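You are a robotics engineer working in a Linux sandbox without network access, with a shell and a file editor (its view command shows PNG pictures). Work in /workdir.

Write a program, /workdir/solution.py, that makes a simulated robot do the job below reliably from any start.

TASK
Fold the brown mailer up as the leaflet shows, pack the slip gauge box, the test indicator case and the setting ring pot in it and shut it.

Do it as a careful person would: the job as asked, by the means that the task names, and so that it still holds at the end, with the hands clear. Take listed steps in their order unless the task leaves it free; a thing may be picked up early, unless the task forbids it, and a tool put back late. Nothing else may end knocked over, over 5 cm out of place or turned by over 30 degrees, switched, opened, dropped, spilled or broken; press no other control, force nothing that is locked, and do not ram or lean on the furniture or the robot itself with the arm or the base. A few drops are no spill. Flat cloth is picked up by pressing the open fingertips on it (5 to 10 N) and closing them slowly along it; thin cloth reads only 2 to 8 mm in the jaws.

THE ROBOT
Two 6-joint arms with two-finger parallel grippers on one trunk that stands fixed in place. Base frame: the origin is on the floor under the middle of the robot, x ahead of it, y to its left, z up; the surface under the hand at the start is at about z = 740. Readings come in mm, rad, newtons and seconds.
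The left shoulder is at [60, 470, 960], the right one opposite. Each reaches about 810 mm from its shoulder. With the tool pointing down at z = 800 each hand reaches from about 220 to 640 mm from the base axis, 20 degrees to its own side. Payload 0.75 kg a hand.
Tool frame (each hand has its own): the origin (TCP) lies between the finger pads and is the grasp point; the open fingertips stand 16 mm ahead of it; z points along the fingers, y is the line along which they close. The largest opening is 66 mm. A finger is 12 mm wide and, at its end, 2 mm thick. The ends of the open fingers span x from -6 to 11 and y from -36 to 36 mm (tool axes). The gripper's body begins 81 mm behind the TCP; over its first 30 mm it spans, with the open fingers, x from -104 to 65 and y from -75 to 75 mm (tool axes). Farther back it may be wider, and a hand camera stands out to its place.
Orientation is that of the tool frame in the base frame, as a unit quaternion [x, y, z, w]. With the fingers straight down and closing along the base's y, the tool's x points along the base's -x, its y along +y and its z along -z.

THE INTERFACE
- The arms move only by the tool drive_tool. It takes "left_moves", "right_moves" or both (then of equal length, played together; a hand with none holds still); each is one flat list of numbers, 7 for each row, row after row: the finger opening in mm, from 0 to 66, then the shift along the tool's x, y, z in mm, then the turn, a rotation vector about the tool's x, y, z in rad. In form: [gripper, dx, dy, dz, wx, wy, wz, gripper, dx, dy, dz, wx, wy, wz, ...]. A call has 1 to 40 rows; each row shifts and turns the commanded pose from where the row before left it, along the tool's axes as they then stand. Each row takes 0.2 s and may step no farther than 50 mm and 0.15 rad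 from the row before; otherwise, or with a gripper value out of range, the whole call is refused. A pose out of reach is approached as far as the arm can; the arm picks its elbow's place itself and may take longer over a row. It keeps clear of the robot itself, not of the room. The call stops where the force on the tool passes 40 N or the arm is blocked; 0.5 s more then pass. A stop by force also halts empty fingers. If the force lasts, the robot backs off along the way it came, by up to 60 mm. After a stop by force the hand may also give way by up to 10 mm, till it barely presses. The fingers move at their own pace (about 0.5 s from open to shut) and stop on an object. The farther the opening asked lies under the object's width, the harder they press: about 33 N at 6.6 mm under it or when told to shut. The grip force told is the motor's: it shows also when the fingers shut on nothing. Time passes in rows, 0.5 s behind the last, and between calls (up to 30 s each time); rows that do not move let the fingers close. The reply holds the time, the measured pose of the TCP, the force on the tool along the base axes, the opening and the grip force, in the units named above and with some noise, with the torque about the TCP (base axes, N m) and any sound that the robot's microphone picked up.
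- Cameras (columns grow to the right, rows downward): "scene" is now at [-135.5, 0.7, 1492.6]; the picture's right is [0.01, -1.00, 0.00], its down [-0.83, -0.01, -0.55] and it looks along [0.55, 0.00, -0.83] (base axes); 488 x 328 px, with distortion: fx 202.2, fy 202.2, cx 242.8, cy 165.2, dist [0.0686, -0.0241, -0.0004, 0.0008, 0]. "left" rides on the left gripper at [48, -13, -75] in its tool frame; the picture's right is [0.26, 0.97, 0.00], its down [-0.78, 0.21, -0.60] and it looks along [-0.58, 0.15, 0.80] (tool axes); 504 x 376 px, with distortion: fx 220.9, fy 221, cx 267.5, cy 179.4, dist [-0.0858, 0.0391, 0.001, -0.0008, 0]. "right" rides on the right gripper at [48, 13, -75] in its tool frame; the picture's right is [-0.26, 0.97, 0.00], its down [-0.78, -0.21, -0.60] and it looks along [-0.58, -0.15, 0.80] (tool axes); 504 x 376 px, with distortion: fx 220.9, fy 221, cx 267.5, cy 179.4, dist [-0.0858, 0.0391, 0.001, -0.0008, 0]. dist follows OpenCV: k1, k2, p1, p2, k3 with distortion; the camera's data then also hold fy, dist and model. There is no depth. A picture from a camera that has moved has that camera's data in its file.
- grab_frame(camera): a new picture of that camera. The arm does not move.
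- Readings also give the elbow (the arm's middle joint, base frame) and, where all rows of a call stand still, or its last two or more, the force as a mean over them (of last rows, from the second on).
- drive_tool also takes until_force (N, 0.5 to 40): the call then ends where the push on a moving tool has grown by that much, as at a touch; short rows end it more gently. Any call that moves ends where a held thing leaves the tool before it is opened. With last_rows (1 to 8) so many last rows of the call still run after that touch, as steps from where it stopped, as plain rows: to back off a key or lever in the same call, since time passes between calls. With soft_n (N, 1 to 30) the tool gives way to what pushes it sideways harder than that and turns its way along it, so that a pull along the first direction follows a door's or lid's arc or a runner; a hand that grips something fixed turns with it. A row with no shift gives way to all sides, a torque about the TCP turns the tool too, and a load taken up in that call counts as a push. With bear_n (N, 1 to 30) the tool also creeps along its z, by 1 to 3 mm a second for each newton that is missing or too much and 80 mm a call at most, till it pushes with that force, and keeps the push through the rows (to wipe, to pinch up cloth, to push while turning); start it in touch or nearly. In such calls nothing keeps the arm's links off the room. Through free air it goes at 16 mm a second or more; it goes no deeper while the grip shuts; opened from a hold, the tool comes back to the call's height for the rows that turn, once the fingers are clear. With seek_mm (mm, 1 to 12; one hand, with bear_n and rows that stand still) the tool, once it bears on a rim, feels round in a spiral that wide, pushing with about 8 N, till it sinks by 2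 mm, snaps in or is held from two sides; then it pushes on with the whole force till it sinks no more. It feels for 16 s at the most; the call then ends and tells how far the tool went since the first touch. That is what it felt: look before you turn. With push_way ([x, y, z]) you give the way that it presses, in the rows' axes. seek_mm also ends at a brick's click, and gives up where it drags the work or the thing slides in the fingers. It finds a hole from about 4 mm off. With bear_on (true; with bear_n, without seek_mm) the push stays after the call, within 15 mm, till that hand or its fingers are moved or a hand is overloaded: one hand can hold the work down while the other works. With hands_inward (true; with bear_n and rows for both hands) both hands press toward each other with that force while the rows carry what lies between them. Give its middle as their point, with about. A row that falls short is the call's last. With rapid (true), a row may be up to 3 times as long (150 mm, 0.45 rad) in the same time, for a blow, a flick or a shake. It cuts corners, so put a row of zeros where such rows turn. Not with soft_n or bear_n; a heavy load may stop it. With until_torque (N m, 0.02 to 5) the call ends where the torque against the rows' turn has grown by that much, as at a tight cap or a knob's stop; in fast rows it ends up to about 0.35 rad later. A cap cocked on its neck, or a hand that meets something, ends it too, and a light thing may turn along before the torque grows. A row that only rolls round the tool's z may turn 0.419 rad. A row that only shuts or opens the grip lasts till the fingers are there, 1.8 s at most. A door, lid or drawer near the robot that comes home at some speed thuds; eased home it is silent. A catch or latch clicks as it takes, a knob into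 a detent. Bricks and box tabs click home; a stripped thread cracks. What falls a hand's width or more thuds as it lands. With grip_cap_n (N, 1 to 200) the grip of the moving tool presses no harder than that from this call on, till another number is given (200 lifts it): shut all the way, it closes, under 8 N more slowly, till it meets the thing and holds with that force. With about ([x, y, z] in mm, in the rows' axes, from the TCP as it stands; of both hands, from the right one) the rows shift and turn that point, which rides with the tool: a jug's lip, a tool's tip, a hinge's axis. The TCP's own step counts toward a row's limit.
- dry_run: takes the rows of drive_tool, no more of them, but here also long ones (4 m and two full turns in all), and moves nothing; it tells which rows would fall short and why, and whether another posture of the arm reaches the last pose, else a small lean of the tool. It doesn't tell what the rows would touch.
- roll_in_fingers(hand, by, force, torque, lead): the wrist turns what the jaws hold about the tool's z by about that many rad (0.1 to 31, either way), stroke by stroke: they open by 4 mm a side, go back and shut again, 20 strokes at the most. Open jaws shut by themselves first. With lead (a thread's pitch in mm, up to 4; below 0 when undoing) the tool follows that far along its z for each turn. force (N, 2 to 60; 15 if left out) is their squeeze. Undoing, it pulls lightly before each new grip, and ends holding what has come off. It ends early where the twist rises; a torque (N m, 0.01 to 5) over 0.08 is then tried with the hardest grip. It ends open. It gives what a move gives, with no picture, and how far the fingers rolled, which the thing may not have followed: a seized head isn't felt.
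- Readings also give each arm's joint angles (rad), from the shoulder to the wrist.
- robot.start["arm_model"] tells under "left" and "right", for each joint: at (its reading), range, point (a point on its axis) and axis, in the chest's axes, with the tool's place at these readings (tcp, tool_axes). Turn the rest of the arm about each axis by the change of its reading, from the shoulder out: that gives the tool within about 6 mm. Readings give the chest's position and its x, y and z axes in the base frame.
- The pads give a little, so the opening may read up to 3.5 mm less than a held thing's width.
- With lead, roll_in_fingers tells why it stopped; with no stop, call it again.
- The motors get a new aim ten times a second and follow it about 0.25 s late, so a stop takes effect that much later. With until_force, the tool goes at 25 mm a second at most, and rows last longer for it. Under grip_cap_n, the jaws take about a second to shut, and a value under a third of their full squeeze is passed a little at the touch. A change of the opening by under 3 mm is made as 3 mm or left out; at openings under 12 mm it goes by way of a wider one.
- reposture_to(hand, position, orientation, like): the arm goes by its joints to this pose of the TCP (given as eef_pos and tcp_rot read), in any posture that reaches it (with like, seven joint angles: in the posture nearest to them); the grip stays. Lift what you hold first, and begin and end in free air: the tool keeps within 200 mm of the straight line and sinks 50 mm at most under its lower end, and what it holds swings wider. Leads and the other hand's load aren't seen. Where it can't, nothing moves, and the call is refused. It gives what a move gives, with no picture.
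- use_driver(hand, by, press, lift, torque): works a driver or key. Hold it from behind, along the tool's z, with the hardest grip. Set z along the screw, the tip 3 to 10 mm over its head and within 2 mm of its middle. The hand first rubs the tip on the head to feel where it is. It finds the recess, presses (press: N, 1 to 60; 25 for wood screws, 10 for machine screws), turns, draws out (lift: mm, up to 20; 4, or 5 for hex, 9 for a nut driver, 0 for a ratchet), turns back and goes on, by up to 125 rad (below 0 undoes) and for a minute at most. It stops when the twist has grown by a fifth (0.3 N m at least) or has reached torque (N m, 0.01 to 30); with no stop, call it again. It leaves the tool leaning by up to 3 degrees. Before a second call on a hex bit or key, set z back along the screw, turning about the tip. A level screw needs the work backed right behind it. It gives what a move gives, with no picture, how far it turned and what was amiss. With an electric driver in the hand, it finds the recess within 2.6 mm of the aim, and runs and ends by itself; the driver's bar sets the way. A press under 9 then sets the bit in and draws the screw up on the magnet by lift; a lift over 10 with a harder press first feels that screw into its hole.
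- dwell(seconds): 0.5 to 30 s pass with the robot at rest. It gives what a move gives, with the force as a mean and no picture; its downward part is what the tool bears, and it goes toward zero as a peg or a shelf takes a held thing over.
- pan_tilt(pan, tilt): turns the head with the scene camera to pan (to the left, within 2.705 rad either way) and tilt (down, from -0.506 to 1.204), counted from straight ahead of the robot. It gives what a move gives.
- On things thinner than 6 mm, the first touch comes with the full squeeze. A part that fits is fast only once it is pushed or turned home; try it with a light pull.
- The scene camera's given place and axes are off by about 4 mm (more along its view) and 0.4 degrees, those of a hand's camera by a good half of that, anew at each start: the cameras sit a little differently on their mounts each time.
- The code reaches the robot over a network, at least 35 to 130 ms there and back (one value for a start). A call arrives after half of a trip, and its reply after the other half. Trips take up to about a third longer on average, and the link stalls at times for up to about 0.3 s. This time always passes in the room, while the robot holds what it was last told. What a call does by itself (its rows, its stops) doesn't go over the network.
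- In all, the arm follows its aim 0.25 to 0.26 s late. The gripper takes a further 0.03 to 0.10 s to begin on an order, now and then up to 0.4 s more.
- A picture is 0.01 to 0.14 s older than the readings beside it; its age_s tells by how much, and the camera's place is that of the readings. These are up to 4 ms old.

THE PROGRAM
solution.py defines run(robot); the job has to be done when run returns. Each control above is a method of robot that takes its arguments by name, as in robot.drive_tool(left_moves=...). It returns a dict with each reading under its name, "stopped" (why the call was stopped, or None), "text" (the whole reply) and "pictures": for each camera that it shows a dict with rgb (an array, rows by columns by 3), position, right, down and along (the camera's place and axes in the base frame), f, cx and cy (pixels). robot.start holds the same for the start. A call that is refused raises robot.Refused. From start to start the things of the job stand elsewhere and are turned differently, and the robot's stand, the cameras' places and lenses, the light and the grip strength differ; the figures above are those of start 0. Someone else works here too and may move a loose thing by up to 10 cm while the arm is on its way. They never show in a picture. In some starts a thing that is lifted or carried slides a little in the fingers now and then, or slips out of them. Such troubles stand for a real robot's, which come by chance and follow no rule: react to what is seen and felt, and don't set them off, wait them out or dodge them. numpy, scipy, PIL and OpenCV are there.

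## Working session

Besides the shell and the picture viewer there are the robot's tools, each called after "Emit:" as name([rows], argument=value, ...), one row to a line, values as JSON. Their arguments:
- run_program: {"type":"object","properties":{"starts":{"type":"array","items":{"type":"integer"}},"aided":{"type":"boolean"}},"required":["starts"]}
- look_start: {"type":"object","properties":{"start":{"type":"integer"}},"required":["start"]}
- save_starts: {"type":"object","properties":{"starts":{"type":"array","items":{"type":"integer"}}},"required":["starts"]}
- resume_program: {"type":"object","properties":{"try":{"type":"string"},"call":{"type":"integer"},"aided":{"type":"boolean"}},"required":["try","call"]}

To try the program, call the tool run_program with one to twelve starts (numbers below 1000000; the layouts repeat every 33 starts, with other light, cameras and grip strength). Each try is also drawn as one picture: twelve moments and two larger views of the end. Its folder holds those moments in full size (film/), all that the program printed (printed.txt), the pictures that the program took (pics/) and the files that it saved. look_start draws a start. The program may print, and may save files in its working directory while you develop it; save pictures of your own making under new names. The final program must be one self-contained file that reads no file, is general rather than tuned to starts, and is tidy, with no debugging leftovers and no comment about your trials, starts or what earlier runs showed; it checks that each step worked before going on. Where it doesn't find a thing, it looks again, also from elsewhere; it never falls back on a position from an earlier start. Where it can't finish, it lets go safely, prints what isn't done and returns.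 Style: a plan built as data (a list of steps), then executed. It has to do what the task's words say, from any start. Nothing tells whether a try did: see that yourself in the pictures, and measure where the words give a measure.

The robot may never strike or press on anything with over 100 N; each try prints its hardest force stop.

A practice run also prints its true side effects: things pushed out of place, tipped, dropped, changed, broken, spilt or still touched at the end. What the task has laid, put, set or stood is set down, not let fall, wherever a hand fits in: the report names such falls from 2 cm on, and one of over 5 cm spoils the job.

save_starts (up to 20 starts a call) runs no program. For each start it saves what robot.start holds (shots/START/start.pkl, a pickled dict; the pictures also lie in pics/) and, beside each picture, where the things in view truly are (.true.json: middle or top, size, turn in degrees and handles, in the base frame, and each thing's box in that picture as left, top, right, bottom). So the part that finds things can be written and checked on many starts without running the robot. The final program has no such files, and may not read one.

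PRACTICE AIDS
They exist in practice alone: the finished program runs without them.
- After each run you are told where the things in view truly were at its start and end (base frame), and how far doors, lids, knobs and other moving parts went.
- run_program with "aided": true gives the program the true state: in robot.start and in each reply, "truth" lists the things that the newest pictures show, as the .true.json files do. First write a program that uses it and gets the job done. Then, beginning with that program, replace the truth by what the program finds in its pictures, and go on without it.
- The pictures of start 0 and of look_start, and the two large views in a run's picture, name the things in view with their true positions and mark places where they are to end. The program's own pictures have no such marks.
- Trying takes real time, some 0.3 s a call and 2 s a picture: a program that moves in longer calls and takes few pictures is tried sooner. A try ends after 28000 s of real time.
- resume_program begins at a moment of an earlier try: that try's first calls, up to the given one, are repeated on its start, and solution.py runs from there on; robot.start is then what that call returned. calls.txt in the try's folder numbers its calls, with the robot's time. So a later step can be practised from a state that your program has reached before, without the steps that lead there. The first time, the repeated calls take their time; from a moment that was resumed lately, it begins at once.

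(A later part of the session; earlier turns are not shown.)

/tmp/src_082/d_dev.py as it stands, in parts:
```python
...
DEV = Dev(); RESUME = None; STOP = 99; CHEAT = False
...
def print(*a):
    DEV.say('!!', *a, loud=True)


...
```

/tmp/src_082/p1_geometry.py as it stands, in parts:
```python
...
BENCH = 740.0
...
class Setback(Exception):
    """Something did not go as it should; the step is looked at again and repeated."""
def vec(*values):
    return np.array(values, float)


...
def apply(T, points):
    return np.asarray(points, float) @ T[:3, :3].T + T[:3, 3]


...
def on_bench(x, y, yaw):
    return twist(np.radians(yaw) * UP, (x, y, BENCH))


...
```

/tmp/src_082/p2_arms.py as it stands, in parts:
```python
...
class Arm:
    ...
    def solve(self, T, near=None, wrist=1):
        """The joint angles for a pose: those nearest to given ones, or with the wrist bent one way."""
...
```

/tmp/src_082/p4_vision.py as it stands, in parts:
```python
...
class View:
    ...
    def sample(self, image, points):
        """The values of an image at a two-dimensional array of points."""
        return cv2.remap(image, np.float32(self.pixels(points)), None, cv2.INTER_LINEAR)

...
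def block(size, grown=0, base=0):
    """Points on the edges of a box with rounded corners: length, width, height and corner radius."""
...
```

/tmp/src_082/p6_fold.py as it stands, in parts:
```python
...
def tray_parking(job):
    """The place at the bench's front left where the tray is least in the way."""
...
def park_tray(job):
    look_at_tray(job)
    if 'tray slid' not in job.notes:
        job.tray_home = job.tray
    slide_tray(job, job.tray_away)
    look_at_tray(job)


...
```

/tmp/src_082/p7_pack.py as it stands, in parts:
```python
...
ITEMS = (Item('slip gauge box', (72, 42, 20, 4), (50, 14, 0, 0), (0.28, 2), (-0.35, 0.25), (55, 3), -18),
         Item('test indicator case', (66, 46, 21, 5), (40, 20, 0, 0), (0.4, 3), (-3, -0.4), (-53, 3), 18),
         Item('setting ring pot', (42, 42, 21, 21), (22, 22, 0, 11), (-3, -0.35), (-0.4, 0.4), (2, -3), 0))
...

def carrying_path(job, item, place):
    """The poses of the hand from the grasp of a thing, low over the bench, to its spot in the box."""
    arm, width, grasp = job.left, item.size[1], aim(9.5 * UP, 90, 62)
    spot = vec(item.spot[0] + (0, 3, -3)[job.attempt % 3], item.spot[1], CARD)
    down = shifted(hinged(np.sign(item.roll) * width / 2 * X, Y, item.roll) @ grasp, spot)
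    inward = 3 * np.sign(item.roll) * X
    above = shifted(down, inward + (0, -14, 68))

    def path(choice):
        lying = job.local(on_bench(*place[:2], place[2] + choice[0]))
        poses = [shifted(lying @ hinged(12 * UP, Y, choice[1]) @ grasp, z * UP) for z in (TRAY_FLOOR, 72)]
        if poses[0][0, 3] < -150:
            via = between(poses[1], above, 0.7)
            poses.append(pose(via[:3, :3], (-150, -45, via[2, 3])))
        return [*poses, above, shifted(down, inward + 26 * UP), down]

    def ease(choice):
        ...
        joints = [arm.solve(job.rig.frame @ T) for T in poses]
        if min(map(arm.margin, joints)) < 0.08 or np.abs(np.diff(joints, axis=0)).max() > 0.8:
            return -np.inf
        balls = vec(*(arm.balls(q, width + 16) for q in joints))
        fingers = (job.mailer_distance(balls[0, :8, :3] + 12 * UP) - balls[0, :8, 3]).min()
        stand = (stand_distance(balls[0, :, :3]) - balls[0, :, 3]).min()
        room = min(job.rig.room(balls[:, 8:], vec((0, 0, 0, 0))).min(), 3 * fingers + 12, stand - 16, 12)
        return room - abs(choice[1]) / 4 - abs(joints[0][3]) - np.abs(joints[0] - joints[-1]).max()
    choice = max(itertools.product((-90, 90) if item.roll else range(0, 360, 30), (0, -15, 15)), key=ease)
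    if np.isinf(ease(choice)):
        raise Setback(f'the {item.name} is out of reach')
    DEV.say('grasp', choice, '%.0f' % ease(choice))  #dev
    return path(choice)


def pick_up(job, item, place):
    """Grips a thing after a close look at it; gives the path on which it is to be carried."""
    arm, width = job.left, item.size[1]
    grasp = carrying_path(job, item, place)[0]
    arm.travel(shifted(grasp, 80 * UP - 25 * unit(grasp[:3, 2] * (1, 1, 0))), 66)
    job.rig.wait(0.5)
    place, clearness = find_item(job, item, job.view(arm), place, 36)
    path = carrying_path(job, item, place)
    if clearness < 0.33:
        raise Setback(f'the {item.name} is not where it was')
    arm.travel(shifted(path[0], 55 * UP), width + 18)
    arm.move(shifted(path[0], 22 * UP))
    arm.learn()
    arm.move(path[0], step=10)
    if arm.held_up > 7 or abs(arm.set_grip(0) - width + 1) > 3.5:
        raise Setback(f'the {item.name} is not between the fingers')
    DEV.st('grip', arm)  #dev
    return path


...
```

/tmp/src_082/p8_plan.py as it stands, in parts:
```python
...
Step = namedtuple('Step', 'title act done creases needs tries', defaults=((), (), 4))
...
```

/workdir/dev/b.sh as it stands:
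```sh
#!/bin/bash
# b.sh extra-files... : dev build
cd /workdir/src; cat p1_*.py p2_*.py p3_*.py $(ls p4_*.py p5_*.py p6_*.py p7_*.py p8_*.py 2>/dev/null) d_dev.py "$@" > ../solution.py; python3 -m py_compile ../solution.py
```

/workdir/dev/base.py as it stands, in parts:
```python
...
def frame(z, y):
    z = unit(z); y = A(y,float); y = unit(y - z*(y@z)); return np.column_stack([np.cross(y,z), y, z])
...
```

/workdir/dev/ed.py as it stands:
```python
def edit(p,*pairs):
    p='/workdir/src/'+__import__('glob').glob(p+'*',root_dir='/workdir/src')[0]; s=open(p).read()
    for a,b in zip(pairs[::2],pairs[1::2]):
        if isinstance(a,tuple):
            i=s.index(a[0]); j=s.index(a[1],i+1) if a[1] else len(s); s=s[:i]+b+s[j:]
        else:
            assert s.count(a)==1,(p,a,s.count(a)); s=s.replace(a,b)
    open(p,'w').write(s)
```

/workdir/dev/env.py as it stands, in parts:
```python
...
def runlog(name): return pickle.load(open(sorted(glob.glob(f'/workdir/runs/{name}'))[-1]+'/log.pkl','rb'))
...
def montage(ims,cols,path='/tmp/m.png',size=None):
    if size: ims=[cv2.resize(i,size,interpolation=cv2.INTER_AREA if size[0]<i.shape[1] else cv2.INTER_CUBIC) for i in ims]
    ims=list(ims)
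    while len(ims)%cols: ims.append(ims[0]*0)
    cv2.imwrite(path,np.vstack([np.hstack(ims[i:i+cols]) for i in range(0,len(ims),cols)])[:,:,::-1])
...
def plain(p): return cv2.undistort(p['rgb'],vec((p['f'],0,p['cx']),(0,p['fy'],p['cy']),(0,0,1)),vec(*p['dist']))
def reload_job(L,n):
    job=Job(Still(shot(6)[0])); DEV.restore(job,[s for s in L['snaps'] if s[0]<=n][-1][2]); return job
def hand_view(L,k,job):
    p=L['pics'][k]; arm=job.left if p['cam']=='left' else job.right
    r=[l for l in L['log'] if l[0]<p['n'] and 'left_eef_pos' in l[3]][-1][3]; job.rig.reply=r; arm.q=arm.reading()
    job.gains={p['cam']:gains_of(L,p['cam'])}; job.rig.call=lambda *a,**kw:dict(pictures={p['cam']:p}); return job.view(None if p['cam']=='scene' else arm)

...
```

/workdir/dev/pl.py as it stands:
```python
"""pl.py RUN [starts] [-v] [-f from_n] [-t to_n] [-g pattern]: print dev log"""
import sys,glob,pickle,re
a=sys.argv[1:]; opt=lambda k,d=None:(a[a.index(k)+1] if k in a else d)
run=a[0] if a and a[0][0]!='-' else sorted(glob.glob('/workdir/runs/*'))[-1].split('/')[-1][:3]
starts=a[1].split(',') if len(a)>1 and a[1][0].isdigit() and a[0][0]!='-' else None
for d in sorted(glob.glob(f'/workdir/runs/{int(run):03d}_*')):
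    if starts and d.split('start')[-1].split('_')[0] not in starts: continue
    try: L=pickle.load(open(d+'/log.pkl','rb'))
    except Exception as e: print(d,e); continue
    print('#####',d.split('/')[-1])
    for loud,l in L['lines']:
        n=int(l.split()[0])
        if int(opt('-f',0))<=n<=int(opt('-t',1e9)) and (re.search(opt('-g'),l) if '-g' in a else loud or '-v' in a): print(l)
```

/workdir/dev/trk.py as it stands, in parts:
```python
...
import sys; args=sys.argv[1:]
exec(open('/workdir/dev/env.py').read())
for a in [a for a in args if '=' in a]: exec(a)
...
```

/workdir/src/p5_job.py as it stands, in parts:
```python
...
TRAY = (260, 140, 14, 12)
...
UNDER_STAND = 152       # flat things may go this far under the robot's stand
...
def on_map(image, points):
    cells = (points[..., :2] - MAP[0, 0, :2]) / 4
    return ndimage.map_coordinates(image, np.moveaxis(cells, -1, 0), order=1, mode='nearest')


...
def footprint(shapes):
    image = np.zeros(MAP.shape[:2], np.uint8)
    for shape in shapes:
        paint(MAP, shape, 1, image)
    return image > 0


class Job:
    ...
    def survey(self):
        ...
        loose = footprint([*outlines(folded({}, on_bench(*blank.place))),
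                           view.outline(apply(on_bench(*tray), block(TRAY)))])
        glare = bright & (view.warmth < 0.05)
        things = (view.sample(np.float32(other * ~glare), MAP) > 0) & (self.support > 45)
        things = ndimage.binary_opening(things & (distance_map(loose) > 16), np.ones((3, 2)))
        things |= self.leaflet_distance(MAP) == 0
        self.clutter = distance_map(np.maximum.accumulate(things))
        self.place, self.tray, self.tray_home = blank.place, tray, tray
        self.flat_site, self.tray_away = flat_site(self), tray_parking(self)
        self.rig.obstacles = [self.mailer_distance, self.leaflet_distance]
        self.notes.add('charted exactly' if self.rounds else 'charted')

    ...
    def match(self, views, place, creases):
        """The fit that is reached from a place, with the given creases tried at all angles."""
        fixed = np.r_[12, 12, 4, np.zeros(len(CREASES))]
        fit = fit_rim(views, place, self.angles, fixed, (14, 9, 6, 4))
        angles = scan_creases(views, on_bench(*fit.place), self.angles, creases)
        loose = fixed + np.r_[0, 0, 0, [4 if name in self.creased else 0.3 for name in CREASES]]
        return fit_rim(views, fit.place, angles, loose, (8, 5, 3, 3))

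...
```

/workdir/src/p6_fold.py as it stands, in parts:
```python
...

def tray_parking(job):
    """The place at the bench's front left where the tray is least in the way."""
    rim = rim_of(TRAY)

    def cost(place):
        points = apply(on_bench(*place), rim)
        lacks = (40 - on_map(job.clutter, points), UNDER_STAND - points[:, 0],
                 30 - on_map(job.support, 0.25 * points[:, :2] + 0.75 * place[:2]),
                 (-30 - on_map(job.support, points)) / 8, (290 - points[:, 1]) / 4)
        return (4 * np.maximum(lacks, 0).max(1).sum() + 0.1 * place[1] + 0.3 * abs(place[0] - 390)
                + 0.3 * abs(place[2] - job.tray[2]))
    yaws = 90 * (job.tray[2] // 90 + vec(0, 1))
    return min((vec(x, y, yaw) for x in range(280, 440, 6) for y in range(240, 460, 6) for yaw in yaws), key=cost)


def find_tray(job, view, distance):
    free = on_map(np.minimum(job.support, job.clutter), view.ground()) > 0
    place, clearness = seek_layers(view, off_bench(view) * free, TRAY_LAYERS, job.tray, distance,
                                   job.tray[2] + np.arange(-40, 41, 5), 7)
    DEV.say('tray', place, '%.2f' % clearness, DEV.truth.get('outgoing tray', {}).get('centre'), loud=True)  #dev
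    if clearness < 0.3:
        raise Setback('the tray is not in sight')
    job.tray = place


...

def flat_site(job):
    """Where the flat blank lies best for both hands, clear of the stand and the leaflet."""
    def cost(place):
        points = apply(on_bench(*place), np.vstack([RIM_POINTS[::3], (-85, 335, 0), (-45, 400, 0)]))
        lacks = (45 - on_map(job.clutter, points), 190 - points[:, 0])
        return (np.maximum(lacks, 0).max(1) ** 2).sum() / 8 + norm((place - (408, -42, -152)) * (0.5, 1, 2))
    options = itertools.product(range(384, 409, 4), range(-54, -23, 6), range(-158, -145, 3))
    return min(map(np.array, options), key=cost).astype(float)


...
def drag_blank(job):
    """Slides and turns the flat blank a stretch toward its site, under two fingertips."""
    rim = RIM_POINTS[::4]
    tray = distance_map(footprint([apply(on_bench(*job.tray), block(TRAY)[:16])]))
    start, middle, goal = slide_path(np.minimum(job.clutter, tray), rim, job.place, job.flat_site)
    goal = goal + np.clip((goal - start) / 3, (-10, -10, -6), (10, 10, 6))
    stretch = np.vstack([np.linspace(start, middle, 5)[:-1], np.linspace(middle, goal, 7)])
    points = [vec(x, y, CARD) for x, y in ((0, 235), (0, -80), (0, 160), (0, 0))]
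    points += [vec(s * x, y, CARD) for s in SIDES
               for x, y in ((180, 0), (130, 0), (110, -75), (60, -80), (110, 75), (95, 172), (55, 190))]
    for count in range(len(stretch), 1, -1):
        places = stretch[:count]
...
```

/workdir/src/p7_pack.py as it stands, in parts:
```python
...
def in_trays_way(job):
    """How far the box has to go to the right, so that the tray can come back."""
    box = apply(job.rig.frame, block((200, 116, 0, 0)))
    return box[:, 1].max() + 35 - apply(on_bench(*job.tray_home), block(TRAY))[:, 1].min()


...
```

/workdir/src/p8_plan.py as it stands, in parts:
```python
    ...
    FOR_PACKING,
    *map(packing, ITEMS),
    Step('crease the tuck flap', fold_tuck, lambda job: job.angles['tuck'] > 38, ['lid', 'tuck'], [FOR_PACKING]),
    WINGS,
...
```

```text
truly, at the start (base frame, mm): brown mailer middle [436.0, -322.0, 741.0], turned -70.0 degrees; slip gauge box middle [475.0, 42.0, 754.0], turned -89.0 degrees; brown mailer inside top [440.0, -320.0, 743.0], turned -70.0 degrees; test indicator case middle [395.0, 46.0, 754.0], turned -98.0 degrees; setting ring pot middle [318.0, 49.0, 754.0], turned -93.0 degrees; outgoing tray middle [395.0, 46.0, 747.0], turned -93.0 degrees; brown mailer front wall middle [358.0, -350.0, 741.0], turned to 0.0 degrees (shut 90.0, open 0.0); brown mailer left front ear middle [318.0, -237.0, 741.0], turned to -0.0 degrees (shut 90.0, open 0.0); brown mailer left outer wall middle [393.0, -204.0, 741.0], turned to -0.0 degrees (shut 90.0, open 0.0); brown mailer left wall top middle [383.0, -176.0, 741.0], turned to 0.0 degrees (shut 90.0, open 0.0); brown mailer left inner wall middle [373.0, -149.0, 741.0], turned to 0.0 degrees (shut 90.0, open 0.0); brown mailer back wall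 middle [514.0, -293.0, 741.0], turned to -0.0 degrees (shut 90.0, open 0.0); brown mailer left back ear middle [472.0, -181.0, 741.0], turned to 0.0 degrees (shut 90.0, open 0.0); brown mailer right front ear middle [400.0, -462.0, 741.0], turned to -0.0 degrees (shut 90.0, open 0.0); brown mailer right outer wall middle [479.0, -439.0, 741.0], turned to -0.0 degrees (shut 90.0, open 0.0); brown mailer right wall top middle [489.0, -467.0, 741.0], turned to 0.0 degrees (shut 90.0, open 0.0)
truly, at the end (base frame, mm): brown mailer left wall top middle [384.0, -72.0, 795.0], turned to 79.5 degrees (shut 90.0, open 0.0); brown mailer right wall top middle [385.0, -262.0, 795.0], turned to 79.9 degrees (shut 90.0, open 0.0); brown mailer left lid wing middle [384.0, -79.0, 773.0], turned to 88.8 degrees (shut 90.0, open 0.0); brown mailer left outer wall middle [384.0, -68.0, 768.0], turned to 89.6 degrees (shut 90.0, open 0.0); brown mailer left inner wall middle [384.0, -75.0, 770.0], turned to 99.6 degrees (shut 90.0, open 0.0); brown mailer right lid wing middle [385.0, -254.0, 773.0], turned to 88.8 degrees (shut 90.0, open 0.0); brown mailer right inner wall middle [385.0, -258.0, 770.0], turned to 99.2 degrees (shut 90.0, open 0.0); brown mailer right outer wall middle [385.0, -265.0, 768.0], turned to 89.6 degrees (shut 90.0, open 0.0); brown mailer lid middle [385.0, -167.0, 792.0], turned to 91.5 degrees (shut 90.0, open 0.0); brown mailer front wall middle [327.0, -167.0, 768.0], turned to 89.4 degrees (shut 90.0, open 0.0); outgoing tray middle [395.0, 50.0, 747.0], turned -91.0 degrees; brown mailer tuck flap middle [330.0, -167.0, 767.0], turned to 88.0 degrees (shut 90.0, open 0.0); brown mailer back wall middle [440.0, -167.0, 768.0], turned to 90.9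 degrees (shut 90.0, open 0.0); red banana plug middle [552.0, 195.0, 746.0], turned -90.0 degrees; red banana plug middle [552.0, 235.0, 746.0], turned -90.0 degrees; yellow banana plug middle [552.0, 280.0, 746.0], turned -90.0 degrees
truly, parts that move: brown mailer front wall turns from 90 (shut) to 0 (open) degrees: 0 at the start, 0 to 91.4 on the way, 89.4 at the end; brown mailer left front ear turns from 90 (shut) to 0 (open) degrees: -0 at the start, -0 to 155.5 on the way, 89.5 at the end; brown mailer left outer wall turns from 90 (shut) to 0 (open) degrees: -0 at the start, -0.1 to 90.5 on the way, 89.6 at the end; brown mailer left wall top turns from 90 (shut) to 0 (open) degrees: 0 at the start, -0.4 to 98.7 on the way, 79.5 at the end; brown mailer left inner wall turns from 90 (shut) to 0 (open) degrees: 0 at the start, 0 to 109.9 on the way, 99.6 at the end; brown mailer back wall turns from 90 (shut) to 0 (open) degrees: -0 at the start, -0 to 161.2 on the way, 90.9 at the end; brown mailer left back ear turns from 90 (shut) to 0 (open) degrees: 0 at the start, -75.1 to 154.5 on the way, 89.5 at the end; brown mailer right front ear turns from 90 (shut) to 0 (open) degrees: -0 at the start, -0 to 156 on the way, 89.5 at the end

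start 60: the program ran to its end; ended at 1069 s after 592 calls; force stops 0; side effects: none; picture: runs/083_start60/film.png
truly, at the start (base frame, mm): brown mailer middle [369.0, -233.0, 741.0], turned -105.0 degrees; slip gauge box middle [459.0, 66.0, 754.0], turned -82.0 degrees; brown mailer inside top [373.0, -234.0, 743.0], turned -105.0 degrees; test indicator case middle [379.0, 61.0, 754.0], turned -91.0 degrees; setting ring pot middle [301.0, 55.0, 754.0], turned -86.0 degrees; brown mailer front wall middle [289.0, -211.0, 741.0], turned to 0.0 degrees (shut 90.0, open 0.0); brown mailer back wall middle [450.0, -254.0, 741.0], turned to -0.0 degrees (shut 90.0, open 0.0); brown mailer left outer wall middle [401.0, -112.0, 741.0], turned to -0.0 degrees (shut 90.0, open 0.0); brown mailer right outer wall middle [337.0, -353.0, 741.0], turned to -0.0 degrees (shut 90.0, open 0.0); brown mailer left front ear middle [321.0, -96.0, 741.0], turned to -0.0 degrees (shut 90.0, open 0.0); brown mailer right front ear middle [260.0, -327.0, 741.0], turned to -0.0 degrees (shut 90.0, open 0.0); brown mailer left back ear middle [479.0, -138.0, 741.0], turned to 0.0 degrees (shut 90.0, open 0.0); brown mailer right back ear middle [418.0, -369.0, 741.0], turned to 0.0 degrees (shut 90.0, open 0.0); brown mailer left wall top middle [409.0, -83.0, 741.0], turned to 0.0 degrees (shut 90.0, open 0.0); brown mailer right wall top middle [330.0, -382.0, 741.0], turned to 0.0 degrees (shut 90.0, open 0.0); brown mailer lid middle [528.0, -274.0, 741.0], turned to -0.0 degrees (shut 90.0, open 0.0)
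truly, at the end (base frame, mm): brown mailer left wall top middle [391.0, -65.0, 795.0], turned to 80.1 degrees (shut 90.0, open 0.0); brown mailer right wall top middle [394.0, -255.0, 795.0], turned to 79.5 degrees (shut 90.0, open 0.0); brown mailer left lid wing middle [391.0, -72.0, 773.0], turned to 88.8 degrees (shut 90.0, open 0.0); brown mailer left outer wall middle [391.0, -61.0, 768.0], turned to 89.6 degrees (shut 90.0, open 0.0); brown mailer left inner wall middle [391.0, -68.0, 770.0], turned to 99.0 degrees (shut 90.0, open 0.0); brown mailer right lid wing middle [394.0, -247.0, 773.0], turned to 88.8 degrees (shut 90.0, open 0.0); brown mailer right inner wall middle [394.0, -251.0, 770.0], turned to 99.6 degrees (shut 90.0, open 0.0); brown mailer right outer wall middle [394.0, -258.0, 768.0], turned to 89.6 degrees (shut 90.0, open 0.0); brown mailer lid middle [393.0, -160.0, 792.0], turned to 91.5 degrees (shut 90.0, open 0.0); brown mailer front wall middle [336.0, -161.0, 768.0], turned to 89.4 degrees (shut 90.0, open 0.0); brown mailer tuck flap middle [339.0, -161.0, 767.0], turned to 88.0 degrees (shut 90.0, open 0.0); outgoing tray middle [384.0, 60.0, 747.0], turned -87.0 degrees; brown mailer back wall middle [449.0, -159.0, 768.0], turned to 90.9 degrees (shut 90.0, open 0.0); red banana plug middle [502.0, 195.0, 746.0], turned -90.0 degrees; red banana plug middle [502.0, 235.0, 746.0], turned -90.0 degrees; yellow banana plug middle [502.0, 280.0, 746.0], turned -90.0 degrees
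truly, parts that move: brown mailer front wall turns from 90 (shut) to 0 (open) degrees: 0 at the start, 0 to 90.9 on the way, 89.4 at the end; brown mailer back wall turns from 90 (shut) to 0 (open) degrees: -0 at the start, -0 to 161.2 on the way, 90.9 at the end; brown mailer left outer wall turns from 90 (shut) to 0 (open) degrees: -0 at the start, -0 to 90.5 on the way, 89.6 at the end; brown mailer right outer wall turns from 90 (shut) to 0 (open) degrees: -0 at the start, -0 to 90.5 on the way, 89.6 at the end; brown mailer left front ear turns from 90 (shut) to 0 (open) degrees: -0 at the start, -0 to 157.3 on the way, 89.5 at the end; brown mailer right front ear turns from 90 (shut) to 0 (open) degrees: -0 at the start, -0 to 152.4 on the way, 89.5 at the end; brown mailer left back ear turns from 90 (shut) to 0 (open) degrees: 0 at the start, -74.8 to 150.2 on the way, 89.5 at the end; brown mailer right back ear turns from 90 (shut) to 0 (open) degrees: 0 at the start, -41.8 to 151.6 on the way, 89.5 at the end
```

```bash
cd /workdir && python3 dev/pl.py 083 -g '!!|Trace' | cut -c1-170; python3 dev/pl.py 083 72 -v -f 440 -t 475 | cut -c1-200; python3 dev/pl.py 083 72 -v -g 'tray|survey' | cut -c1-200
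```

```text
##### 083_start47
567 !! The mailer is folded, packed and shut.
##### 083_start56
591 !! The mailer is folded, packed and shut.
##### 083_start57
189 !! break the front and back creases: the front edge has slipped off the finger
605 !! The mailer is folded, packed and shut.
##### 083_start58
572 !! The mailer is folded, packed and shut.
##### 083_start60
592 !! The mailer is folded, packed and shut.
##### 083_start61
575 !! The mailer is folded, packed and shut.
##### 083_start64
586 !! The mailer is folded, packed and shut.
##### 083_start69
584 !! The mailer is folded, packed and shut.
##### 083_start72
464 !! pack the setting ring pot: a pose was out of reach
486 !! pack the setting ring pot: a pose was out of reach
508 !! pack the setting ring pot: a pose was out of reach
530 !! pack the setting ring pot: a pose was out of reach
546 !! Stopped (pack the setting ring pot). Not done: pack the setting ring pot; crease the tuck flap; fold the wings in and lower the lid; shut the lid; clear the tray's
##### 083_start73
575 !! The mailer is folded, packed and shut.
##### 083_start72
442  grip l -345,-116,13 e-0,1,-1 F-2,-2,1 g45.3 box-0,-1,-1 t0 lt=80 li=99
444 glance [1.9 0.2 0.3] [91.] 321 true [-0.7  0.2 -0.8]
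446  down l -49,4,18 e-0,1,0 F-1,-0,4 g45.3 box-0,-1,-1 t0 F=90 B=90 lt=80 li=99 ro=90 rt=80 ri=99
450 found test [399.   35.7   0. ] 0.70 [ 2.  -3.3  0. ] 0
450 item [-49.   4.  13.] 0.0 0
456 look [395.5 -14.7 -89.9] err [ 0.6 -0.3  0.8] [87. 87. 80.] F=90 B=90 lfe=90 lbe=90 lo=90 lt=80 li=99 rfe=90 rbe=90 ro=90 rt=80 ri=99 | err lfe=4 lt=3 rt=6 ri=3
456 == pack the setting ring pot  t=777
460 found sett [199.7 330.7   0. ] 0.44 [ 4.7 -2.3 -0. ] 0
460 grasp (60, 15) -6
463 found sett [199. 332.   0.] 0.45 [ 4. -1. -0.] 0
463 grasp (60, 15) -6
464 !! pack the setting ring pot: a pose was out of reach
464  trouble l -346,-189,74 e0,0,0 F-1,1,2 g60.0 box-0,-1,-1 t0 lt=80 li=99
464  trouble r 545,-69,280 e0,0,0 F0,2,1 g66.0 box-0,-1,-1 t0 lt=80 li=99
##### 083_start72
5 survey [367.3  21.7 174.5] 0.78 [358.0, 19.0, 747.0]
66 survey [362.7  17.  174.5] 0.77 [358.0, 19.0, 747.0]
72 == slide the tray aside  t=127
74 tray [362.7  17.  174.5] 0.77 [358.0, 19.0, 747.0]
83 tray [277.7 334.7 180. ] 0.35 [273.0, 332.0, 747.0]
546 !! Stopped (pack the setting ring pot). Not done: pack the setting ring pot; crease the tuck flap; fold the wings in and lower the lid; shut the lid; clear the tray's place; slide the tray back
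```

```bash
cd /workdir && cat > /tmp/q.py <<'E'
exec(open('/workdir/dev/env.py').read())
L=runlog('083_start72'); job=reload_job(L,456)
p=[p for p in L['pics'] if p['cam']=='scene' and p['n']>70][0]
ims=[]
for p in ([p for p in L['pics'] if p['cam']=='scene' and p['n']>60][0],[p for p in L['pics'] if p['cam']=='scene' and p['n']>450][0]):
    v=hand_view(L,[i for i,q in enumerate(L['pics']) if q is p][0],job)
    x,y=np.mgrid[800:100:-1.5,650:-650:-1.5]; G=np.dstack([x,y,x*0+BENCH])
    im=v.sample(plain(p),G).copy(); im[np.abs(on_map(job.clutter,G))<3]=(255,0,0); im[np.abs(on_map(job.support,G))<3]=(0,255,0)
    im[(np.abs(x%100)<1.5)|(np.abs(y%100)<1.5)]//=2
    ims.append(im)
montage(ims,1)
item=ITEMS[2]; arm=job.left; job.attempt=0
import types
src=open('/workdir/src/p7_pack.py').read(); src=src[src.index('def carrying_path'):src.index('def pick_up')]
src=src.replace("    choice = max(","    [print(c,np.round(ease(c),1),[None if q is None else np.round(q[[3,4,5]],1).tolist() for q in (arm.solve(job.rig.frame@T) for T in path(c)[:-2])]) for c in itertools.product(range(30,151,30),(0,-15,15))]\n    choice = max(")
exec(src); carrying_path(job,item,vec(199,332,0))
E
python3 /tmp/q.py
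```

```text
(30, 0) -inf [[-0.1, 0.9, 3.0], [-0.1, 1.2, 3.0], [-0.6, 1.1, 2.0], [-0.5, 1.0, 1.4]]
(30, -15) -inf [[-0.3, 0.9, -2.8], [-0.3, 1.2, -2.9], [-0.7, 1.0, 2.1], [-0.5, 1.0, 1.4]]
(30, 15) -21.8 [[0.1, 1.0, 2.7], [0.1, 1.2, 2.7], [-0.5, 1.1, 1.9], [-0.5, 1.0, 1.4]]
(60, 0) -inf [[0.1, 0.9, -3.1], [0.1, 1.2, -3.0], [-0.5, 1.2, 2.1], [-0.5, 1.0, 1.4]]
(60, -15) -inf [[-0.1, 1.0, -2.7], [-0.1, 1.2, -2.7], [-0.6, 1.2, 2.2], [-0.5, 1.0, 1.4]]
(60, 15) -6.4 [[0.3, 0.9, 2.8], [0.3, 1.2, 2.9], [-0.4, 1.2, 2.0], [-0.5, 1.0, 1.4]]
(90, 0) -inf [[0.3, 0.9, -2.9], [0.3, 1.1, -2.8], [-0.5, 1.3, 2.2], [-0.5, 1.0, 1.4]]
(90, -15) -inf [[0.1, 1.0, -2.5], [0.1, 1.2, -2.5], [-0.6, 1.3, 2.3], [-0.5, 1.0, 1.4]]
(90, 15) -inf [[0.6, 0.8, 3.0], [0.5, 1.0, 3.1], [-0.4, 1.2, 2.1], [-0.5, 1.0, 1.4]]
(120, 0) -inf [[0.6, 0.7, -2.8], [0.5, 1.0, -2.6], [-0.2, 0.3, 0.2], [-0.5, 1.0, 1.4]]
(120, -15) -inf [[0.4, 0.9, -2.4], [0.3, 1.1, -2.3], [0.1, 0.4, 0.0], [-0.5, 1.0, 1.4]]
(120, 15) -inf [[0.9, 0.7, 3.0], [0.7, 0.9, -3.0], [-0.7, 0.2, 0.8], [-0.5, 1.0, 1.4]]
(150, 0) -inf [[1.0, 0.6, -2.7], [0.7, 0.8, -2.3], [-0.4, 0.3, 0.7], [-0.5, 1.0, 1.4]]
(150, -15) -inf [[0.6, 0.8, -2.3], [0.5, 1.0, -2.1], [-0.1, 0.4, 0.4], [-0.5, 1.0, 1.4]]
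(150, 15) -inf [[1.6, 0.5, 2.8], [0.9, 0.7, -2.8], [-0.8, 0.3, 1.1], [-0.5, 1.0, 1.4]]
```

View /tmp/m.png

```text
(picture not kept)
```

```bash
cd /workdir && cat > /tmp/e.py <<'E'
exec(open('/workdir/dev/ed.py').read())
edit('p6','''def tray_parking(job):
    """The place at the bench's front left where the tray is least in the way."""''','''def tray_parking(job, least_x, least_y):
    """The place at the bench's front left where the tray is least in the way."""''',
'UNDER_STAND - points[:, 0],','least_x - points[:, 0],','(290 - points[:, 1]) / 4','(least_y - points[:, 1]) / 4',
'clearness < 0.3:\n        raise Setback(\'the tray is not','clearness < 0.22:\n        raise Setback(\'the tray is not',
'''def flat_site(job):''','''def tray_outline(place):
    return apply(on_bench(*place), block(TRAY))


def draw_tray_out(job):
    """Brings the tray into the room that the folded box has left, where a hand gets at all its things."""
    job.tray_away = tray_parking(job, UNDER_STAND + 70, 135)
    park_tray(job)


def flat_site(job):''',
'footprint([apply(on_bench(*job.tray), block(TRAY)[:16])])','footprint([tray_outline(job.tray)[:16]])')
edit('p5','tray_parking(self)','tray_parking(self, UNDER_STAND, 290)')
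edit('p7','apply(on_bench(*job.tray_home), block(TRAY))[:, 1].min()','tray_outline(job.tray_home)[:, 1].min()')
edit('p8','''    *map(packing, ITEMS),
''','''    Step('draw the tray out from under the stand', draw_tray_out,
         lambda job: tray_outline(job.tray)[:, 0].min() > UNDER_STAND + 20),
    *map(packing, ITEMS),
''')
E
python3 /tmp/e.py; dev/b.sh; cat > /tmp/q.py <<'E'
exec(open('/workdir/dev/env.py').read())
import re
for d in sorted(glob.glob('/workdir/runs/07[89]_*')+glob.glob('/workdir/runs/08[03]_*')):
    L=pickle.load(open(d+'/log.pkl','rb')); c=[float(m[1]) for _,l in L['lines'] if (m:=re.match(r'\d+ tray \[.*?\] ([\d.]+)',l))]
    s=[s for s in L['snaps'] if s[1].startswith('pack the slip')]
    if not s: continue
    job=reload_job(L,s[0][0]); e=tray_outline(job.tray)[:,0].min()
    if e<195 or min(c)<.5: print(d.split('/')[-1],int(d.split('start')[1])%33,min(c),job.tray,job.tray_away,'edge %.0f'%e,'->',tray_parking(job,UNDER_STAND+70,135))
E
python3 /tmp/q.py; python3 dev/fk.py 6 -v 2>&1 | cut -c1-160 | tail -22
```

```text
078_start34 1 0.45 [360.3 363.7 180. ] [358. 366. 180.] edge 230 -> [388. 270. 270.]
078_start53 20 0.49 [391.7 362.3   0. ] [394. 360.   0.] edge 262 -> [388. 240.   0.]
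078_start54 21 0.48 [331.7 357.7   0. ] [334. 360.   0.] edge 202 -> [376. 270.  90.]
079_start36 3 0.4 [323. 324. 180.] [316. 324. 180.] edge 193 -> [376. 264. 270.]
079_start44 11 0.47 [380.7 340.7   0. ] [376. 336.   0.] edge 251 -> [376. 240.   0.]
079_start47 14 0.68 [324.3 364.7 178.5] [322. 360. 180.] edge 193 -> [352. 240. 180.]
079_start56 23 0.68 [316. 360. 180.] [316. 360. 180.] edge 186 -> [376. 270. 270.]
079_start65 32 0.69 [324.3 360.  180. ] [322. 360. 180.] edge 194 -> [382. 270. 270.]
080_start72 6 0.34 [277.7 340.7 180. ] [280. 336. 180.] edge 148 -> [334. 270. 270.]
080_start79 13 0.49 [372.3 336.  180. ] [370. 336. 180.] edge 242 -> [370. 240. 180.]
080_start81 15 0.43 [407.  328.7 180. ] [400. 324. 180.] edge 277 -> [394. 240. 180.]
083_start56 23 0.69 [324.3 360.  180. ] [322. 360. 180.] edge 194 -> [382. 270. 270.]
083_start60 27 0.47 [322.  357.7   0. ] [322. 360.   0.] edge 192 -> [382. 270.  90.]
083_start69 3 0.39 [318.3 334.7 180. ] [316. 330. 180.] edge 188 -> [376. 270. 270.]
083_start72 6 0.35 [277.7 334.7 180. ] [280. 330. 180.] edge 148 -> [334. 270. 270.]
     61 seesaw 24 24
     71 == stand the back wall up  t=142
     87 == turn the box to face the robot  t=178
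     99 == fold the left ears in  t=201
     122 == fold the right ears in  t=264
     145 == roll the right wall and lock it  t=325
     176 == roll the left wall and lock it  t=379
     201 == bring the box to the middle  t=426
     212 == draw the tray out from under the stand  t=448
     225 == pack the slip gauge box  t=477
     240 item [ -15. -394. -740.] 0.0 None
     242 == pack the test indicator case  t=508
     257 item [ -15. -394. -740.] 0.0 None
     259 == pack the setting ring pot  t=537
     274 item [ -15. -394. -740.] 0.0 None
     276 == crease the tuck flap  t=570
     293 == fold the wings in and lower the lid  t=614
     322 == shut the lid  t=685
     347 == clear the tray's place  t=722
     354 == slide the tray back  t=738
     367 !! The mailer is folded, packed and shut.
     367 real 7 s, cpu 8 s, pics 9
```

```bash
cd /workdir && cat > dev/final.py <<'E'
"""final.py [out]: strips the dev lines and reports untidy spots"""
import glob,sys,ast,re,collections
src=''.join(open(f).read() for f in sorted(glob.glob('/workdir/src/p[0-9]_*.py')))
src=''.join(l for l in src.splitlines(True) if not l.rstrip().endswith('#dev'))
out=sys.argv[1] if sys.argv[1:] else '/tmp/final.py'; open(out,'w').write(src); T=ast.parse(src); compile(src,out,'exec')
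L=src.splitlines(); print(len(L),'lines; DEV' ,src.count('DEV'), 'widths',[sum(len(l)>w for l in L) for w in (100,110,115,120)])
for i,l in enumerate(L,1):
    if len(l)>116: print('long',i,len(l),l.strip()[:70])
uses=collections.Counter([n.id for n in ast.walk(T) if isinstance(n,ast.Name) and isinstance(n.ctx,ast.Load)]+[n.attr for n in ast.walk(T) if isinstance(n,ast.Attribute) and isinstance(n.ctx,ast.Load)])
for n in ast.walk(T):
    if isinstance(n,(ast.FunctionDef,ast.ClassDef)) and not uses[n.name] and n.name not in('run','__init__'): print('unused def',n.name)
    if isinstance(n,ast.Name) and isinstance(n.ctx,ast.Store) and not uses[n.id] and n.id!='_': print('unused name',n.id,n.lineno)
    if isinstance(n,ast.Attribute) and isinstance(n.ctx,ast.Store) and not uses[n.attr]: print('unused attr',n.attr,n.lineno)
    if isinstance(n,ast.FunctionDef):
        ld={m.id for m in ast.walk(n) if isinstance(m,ast.Name) and isinstance(m.ctx,ast.Load)}
        for a in [a.arg for a in n.args.args]+[m.id for m in ast.walk(n) if isinstance(m,ast.Name) and isinstance(m.ctx,ast.Store)]:
            if a not in ld and a not in('_','self'): print('unused local',n.name,a)
for k,c in collections.Counter(n.name for n in T.body if isinstance(n,(ast.FunctionDef,ast.ClassDef))).items():
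    if c>1: print('twice',k)
E
python3 dev/final.py; grep -n "Fit = \|\.spread\|\.information" /tmp/final.py | cut -c1-140
```

```text
2052 lines; DEV 0 widths [139, 33, 16, 6]
long 730 124 strength = np.where(backed[:, None], np.hypot(shading, paling / 2) * (
long 1250 117 creep = np.cumsum([0.2 * (b - a) @ on_bench(*place)[:3, :3] for a, b, 
long 1287 125 paths = next(({arm: poses} for arm in job.arms if (poses := drag_poses
long 1382 122 arm.move(*(front_grip(back * share, max(slope, s)) for share, s in ((0
long 1535 118 return Way(with_finger(T, (s if outer else -s) * X, grip, vec(s * x, 0
long 1679 122 found = seek_layers(view, (colour - pale) * free, layers, guess, dista
long 1805 120 job.rig.move({holder: [hold(-12, force=vec(0, 2, -6))], arm: [flap(12,
long 1840 123 return wing(s, lid, u, n, ramp(angle, (0, 70, 102, 112), (10, n + 17, 
long 1974 117 lambda job: min(job.angles[name] for name in creases) > 78, ['front', 
long 2014 131 Step('shut the lid', shut_lid, lambda job: 'lid pressed home' in job.n
749:Fit = namedtuple('Fit', 'place angles cameras spread information shares count')
1035:                    noise = np.linalg.inv(fit.information[-6:, -6:]) / 4 + np.diag(np.repeat([0.3, 0.0014], 3) ** 2)
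```

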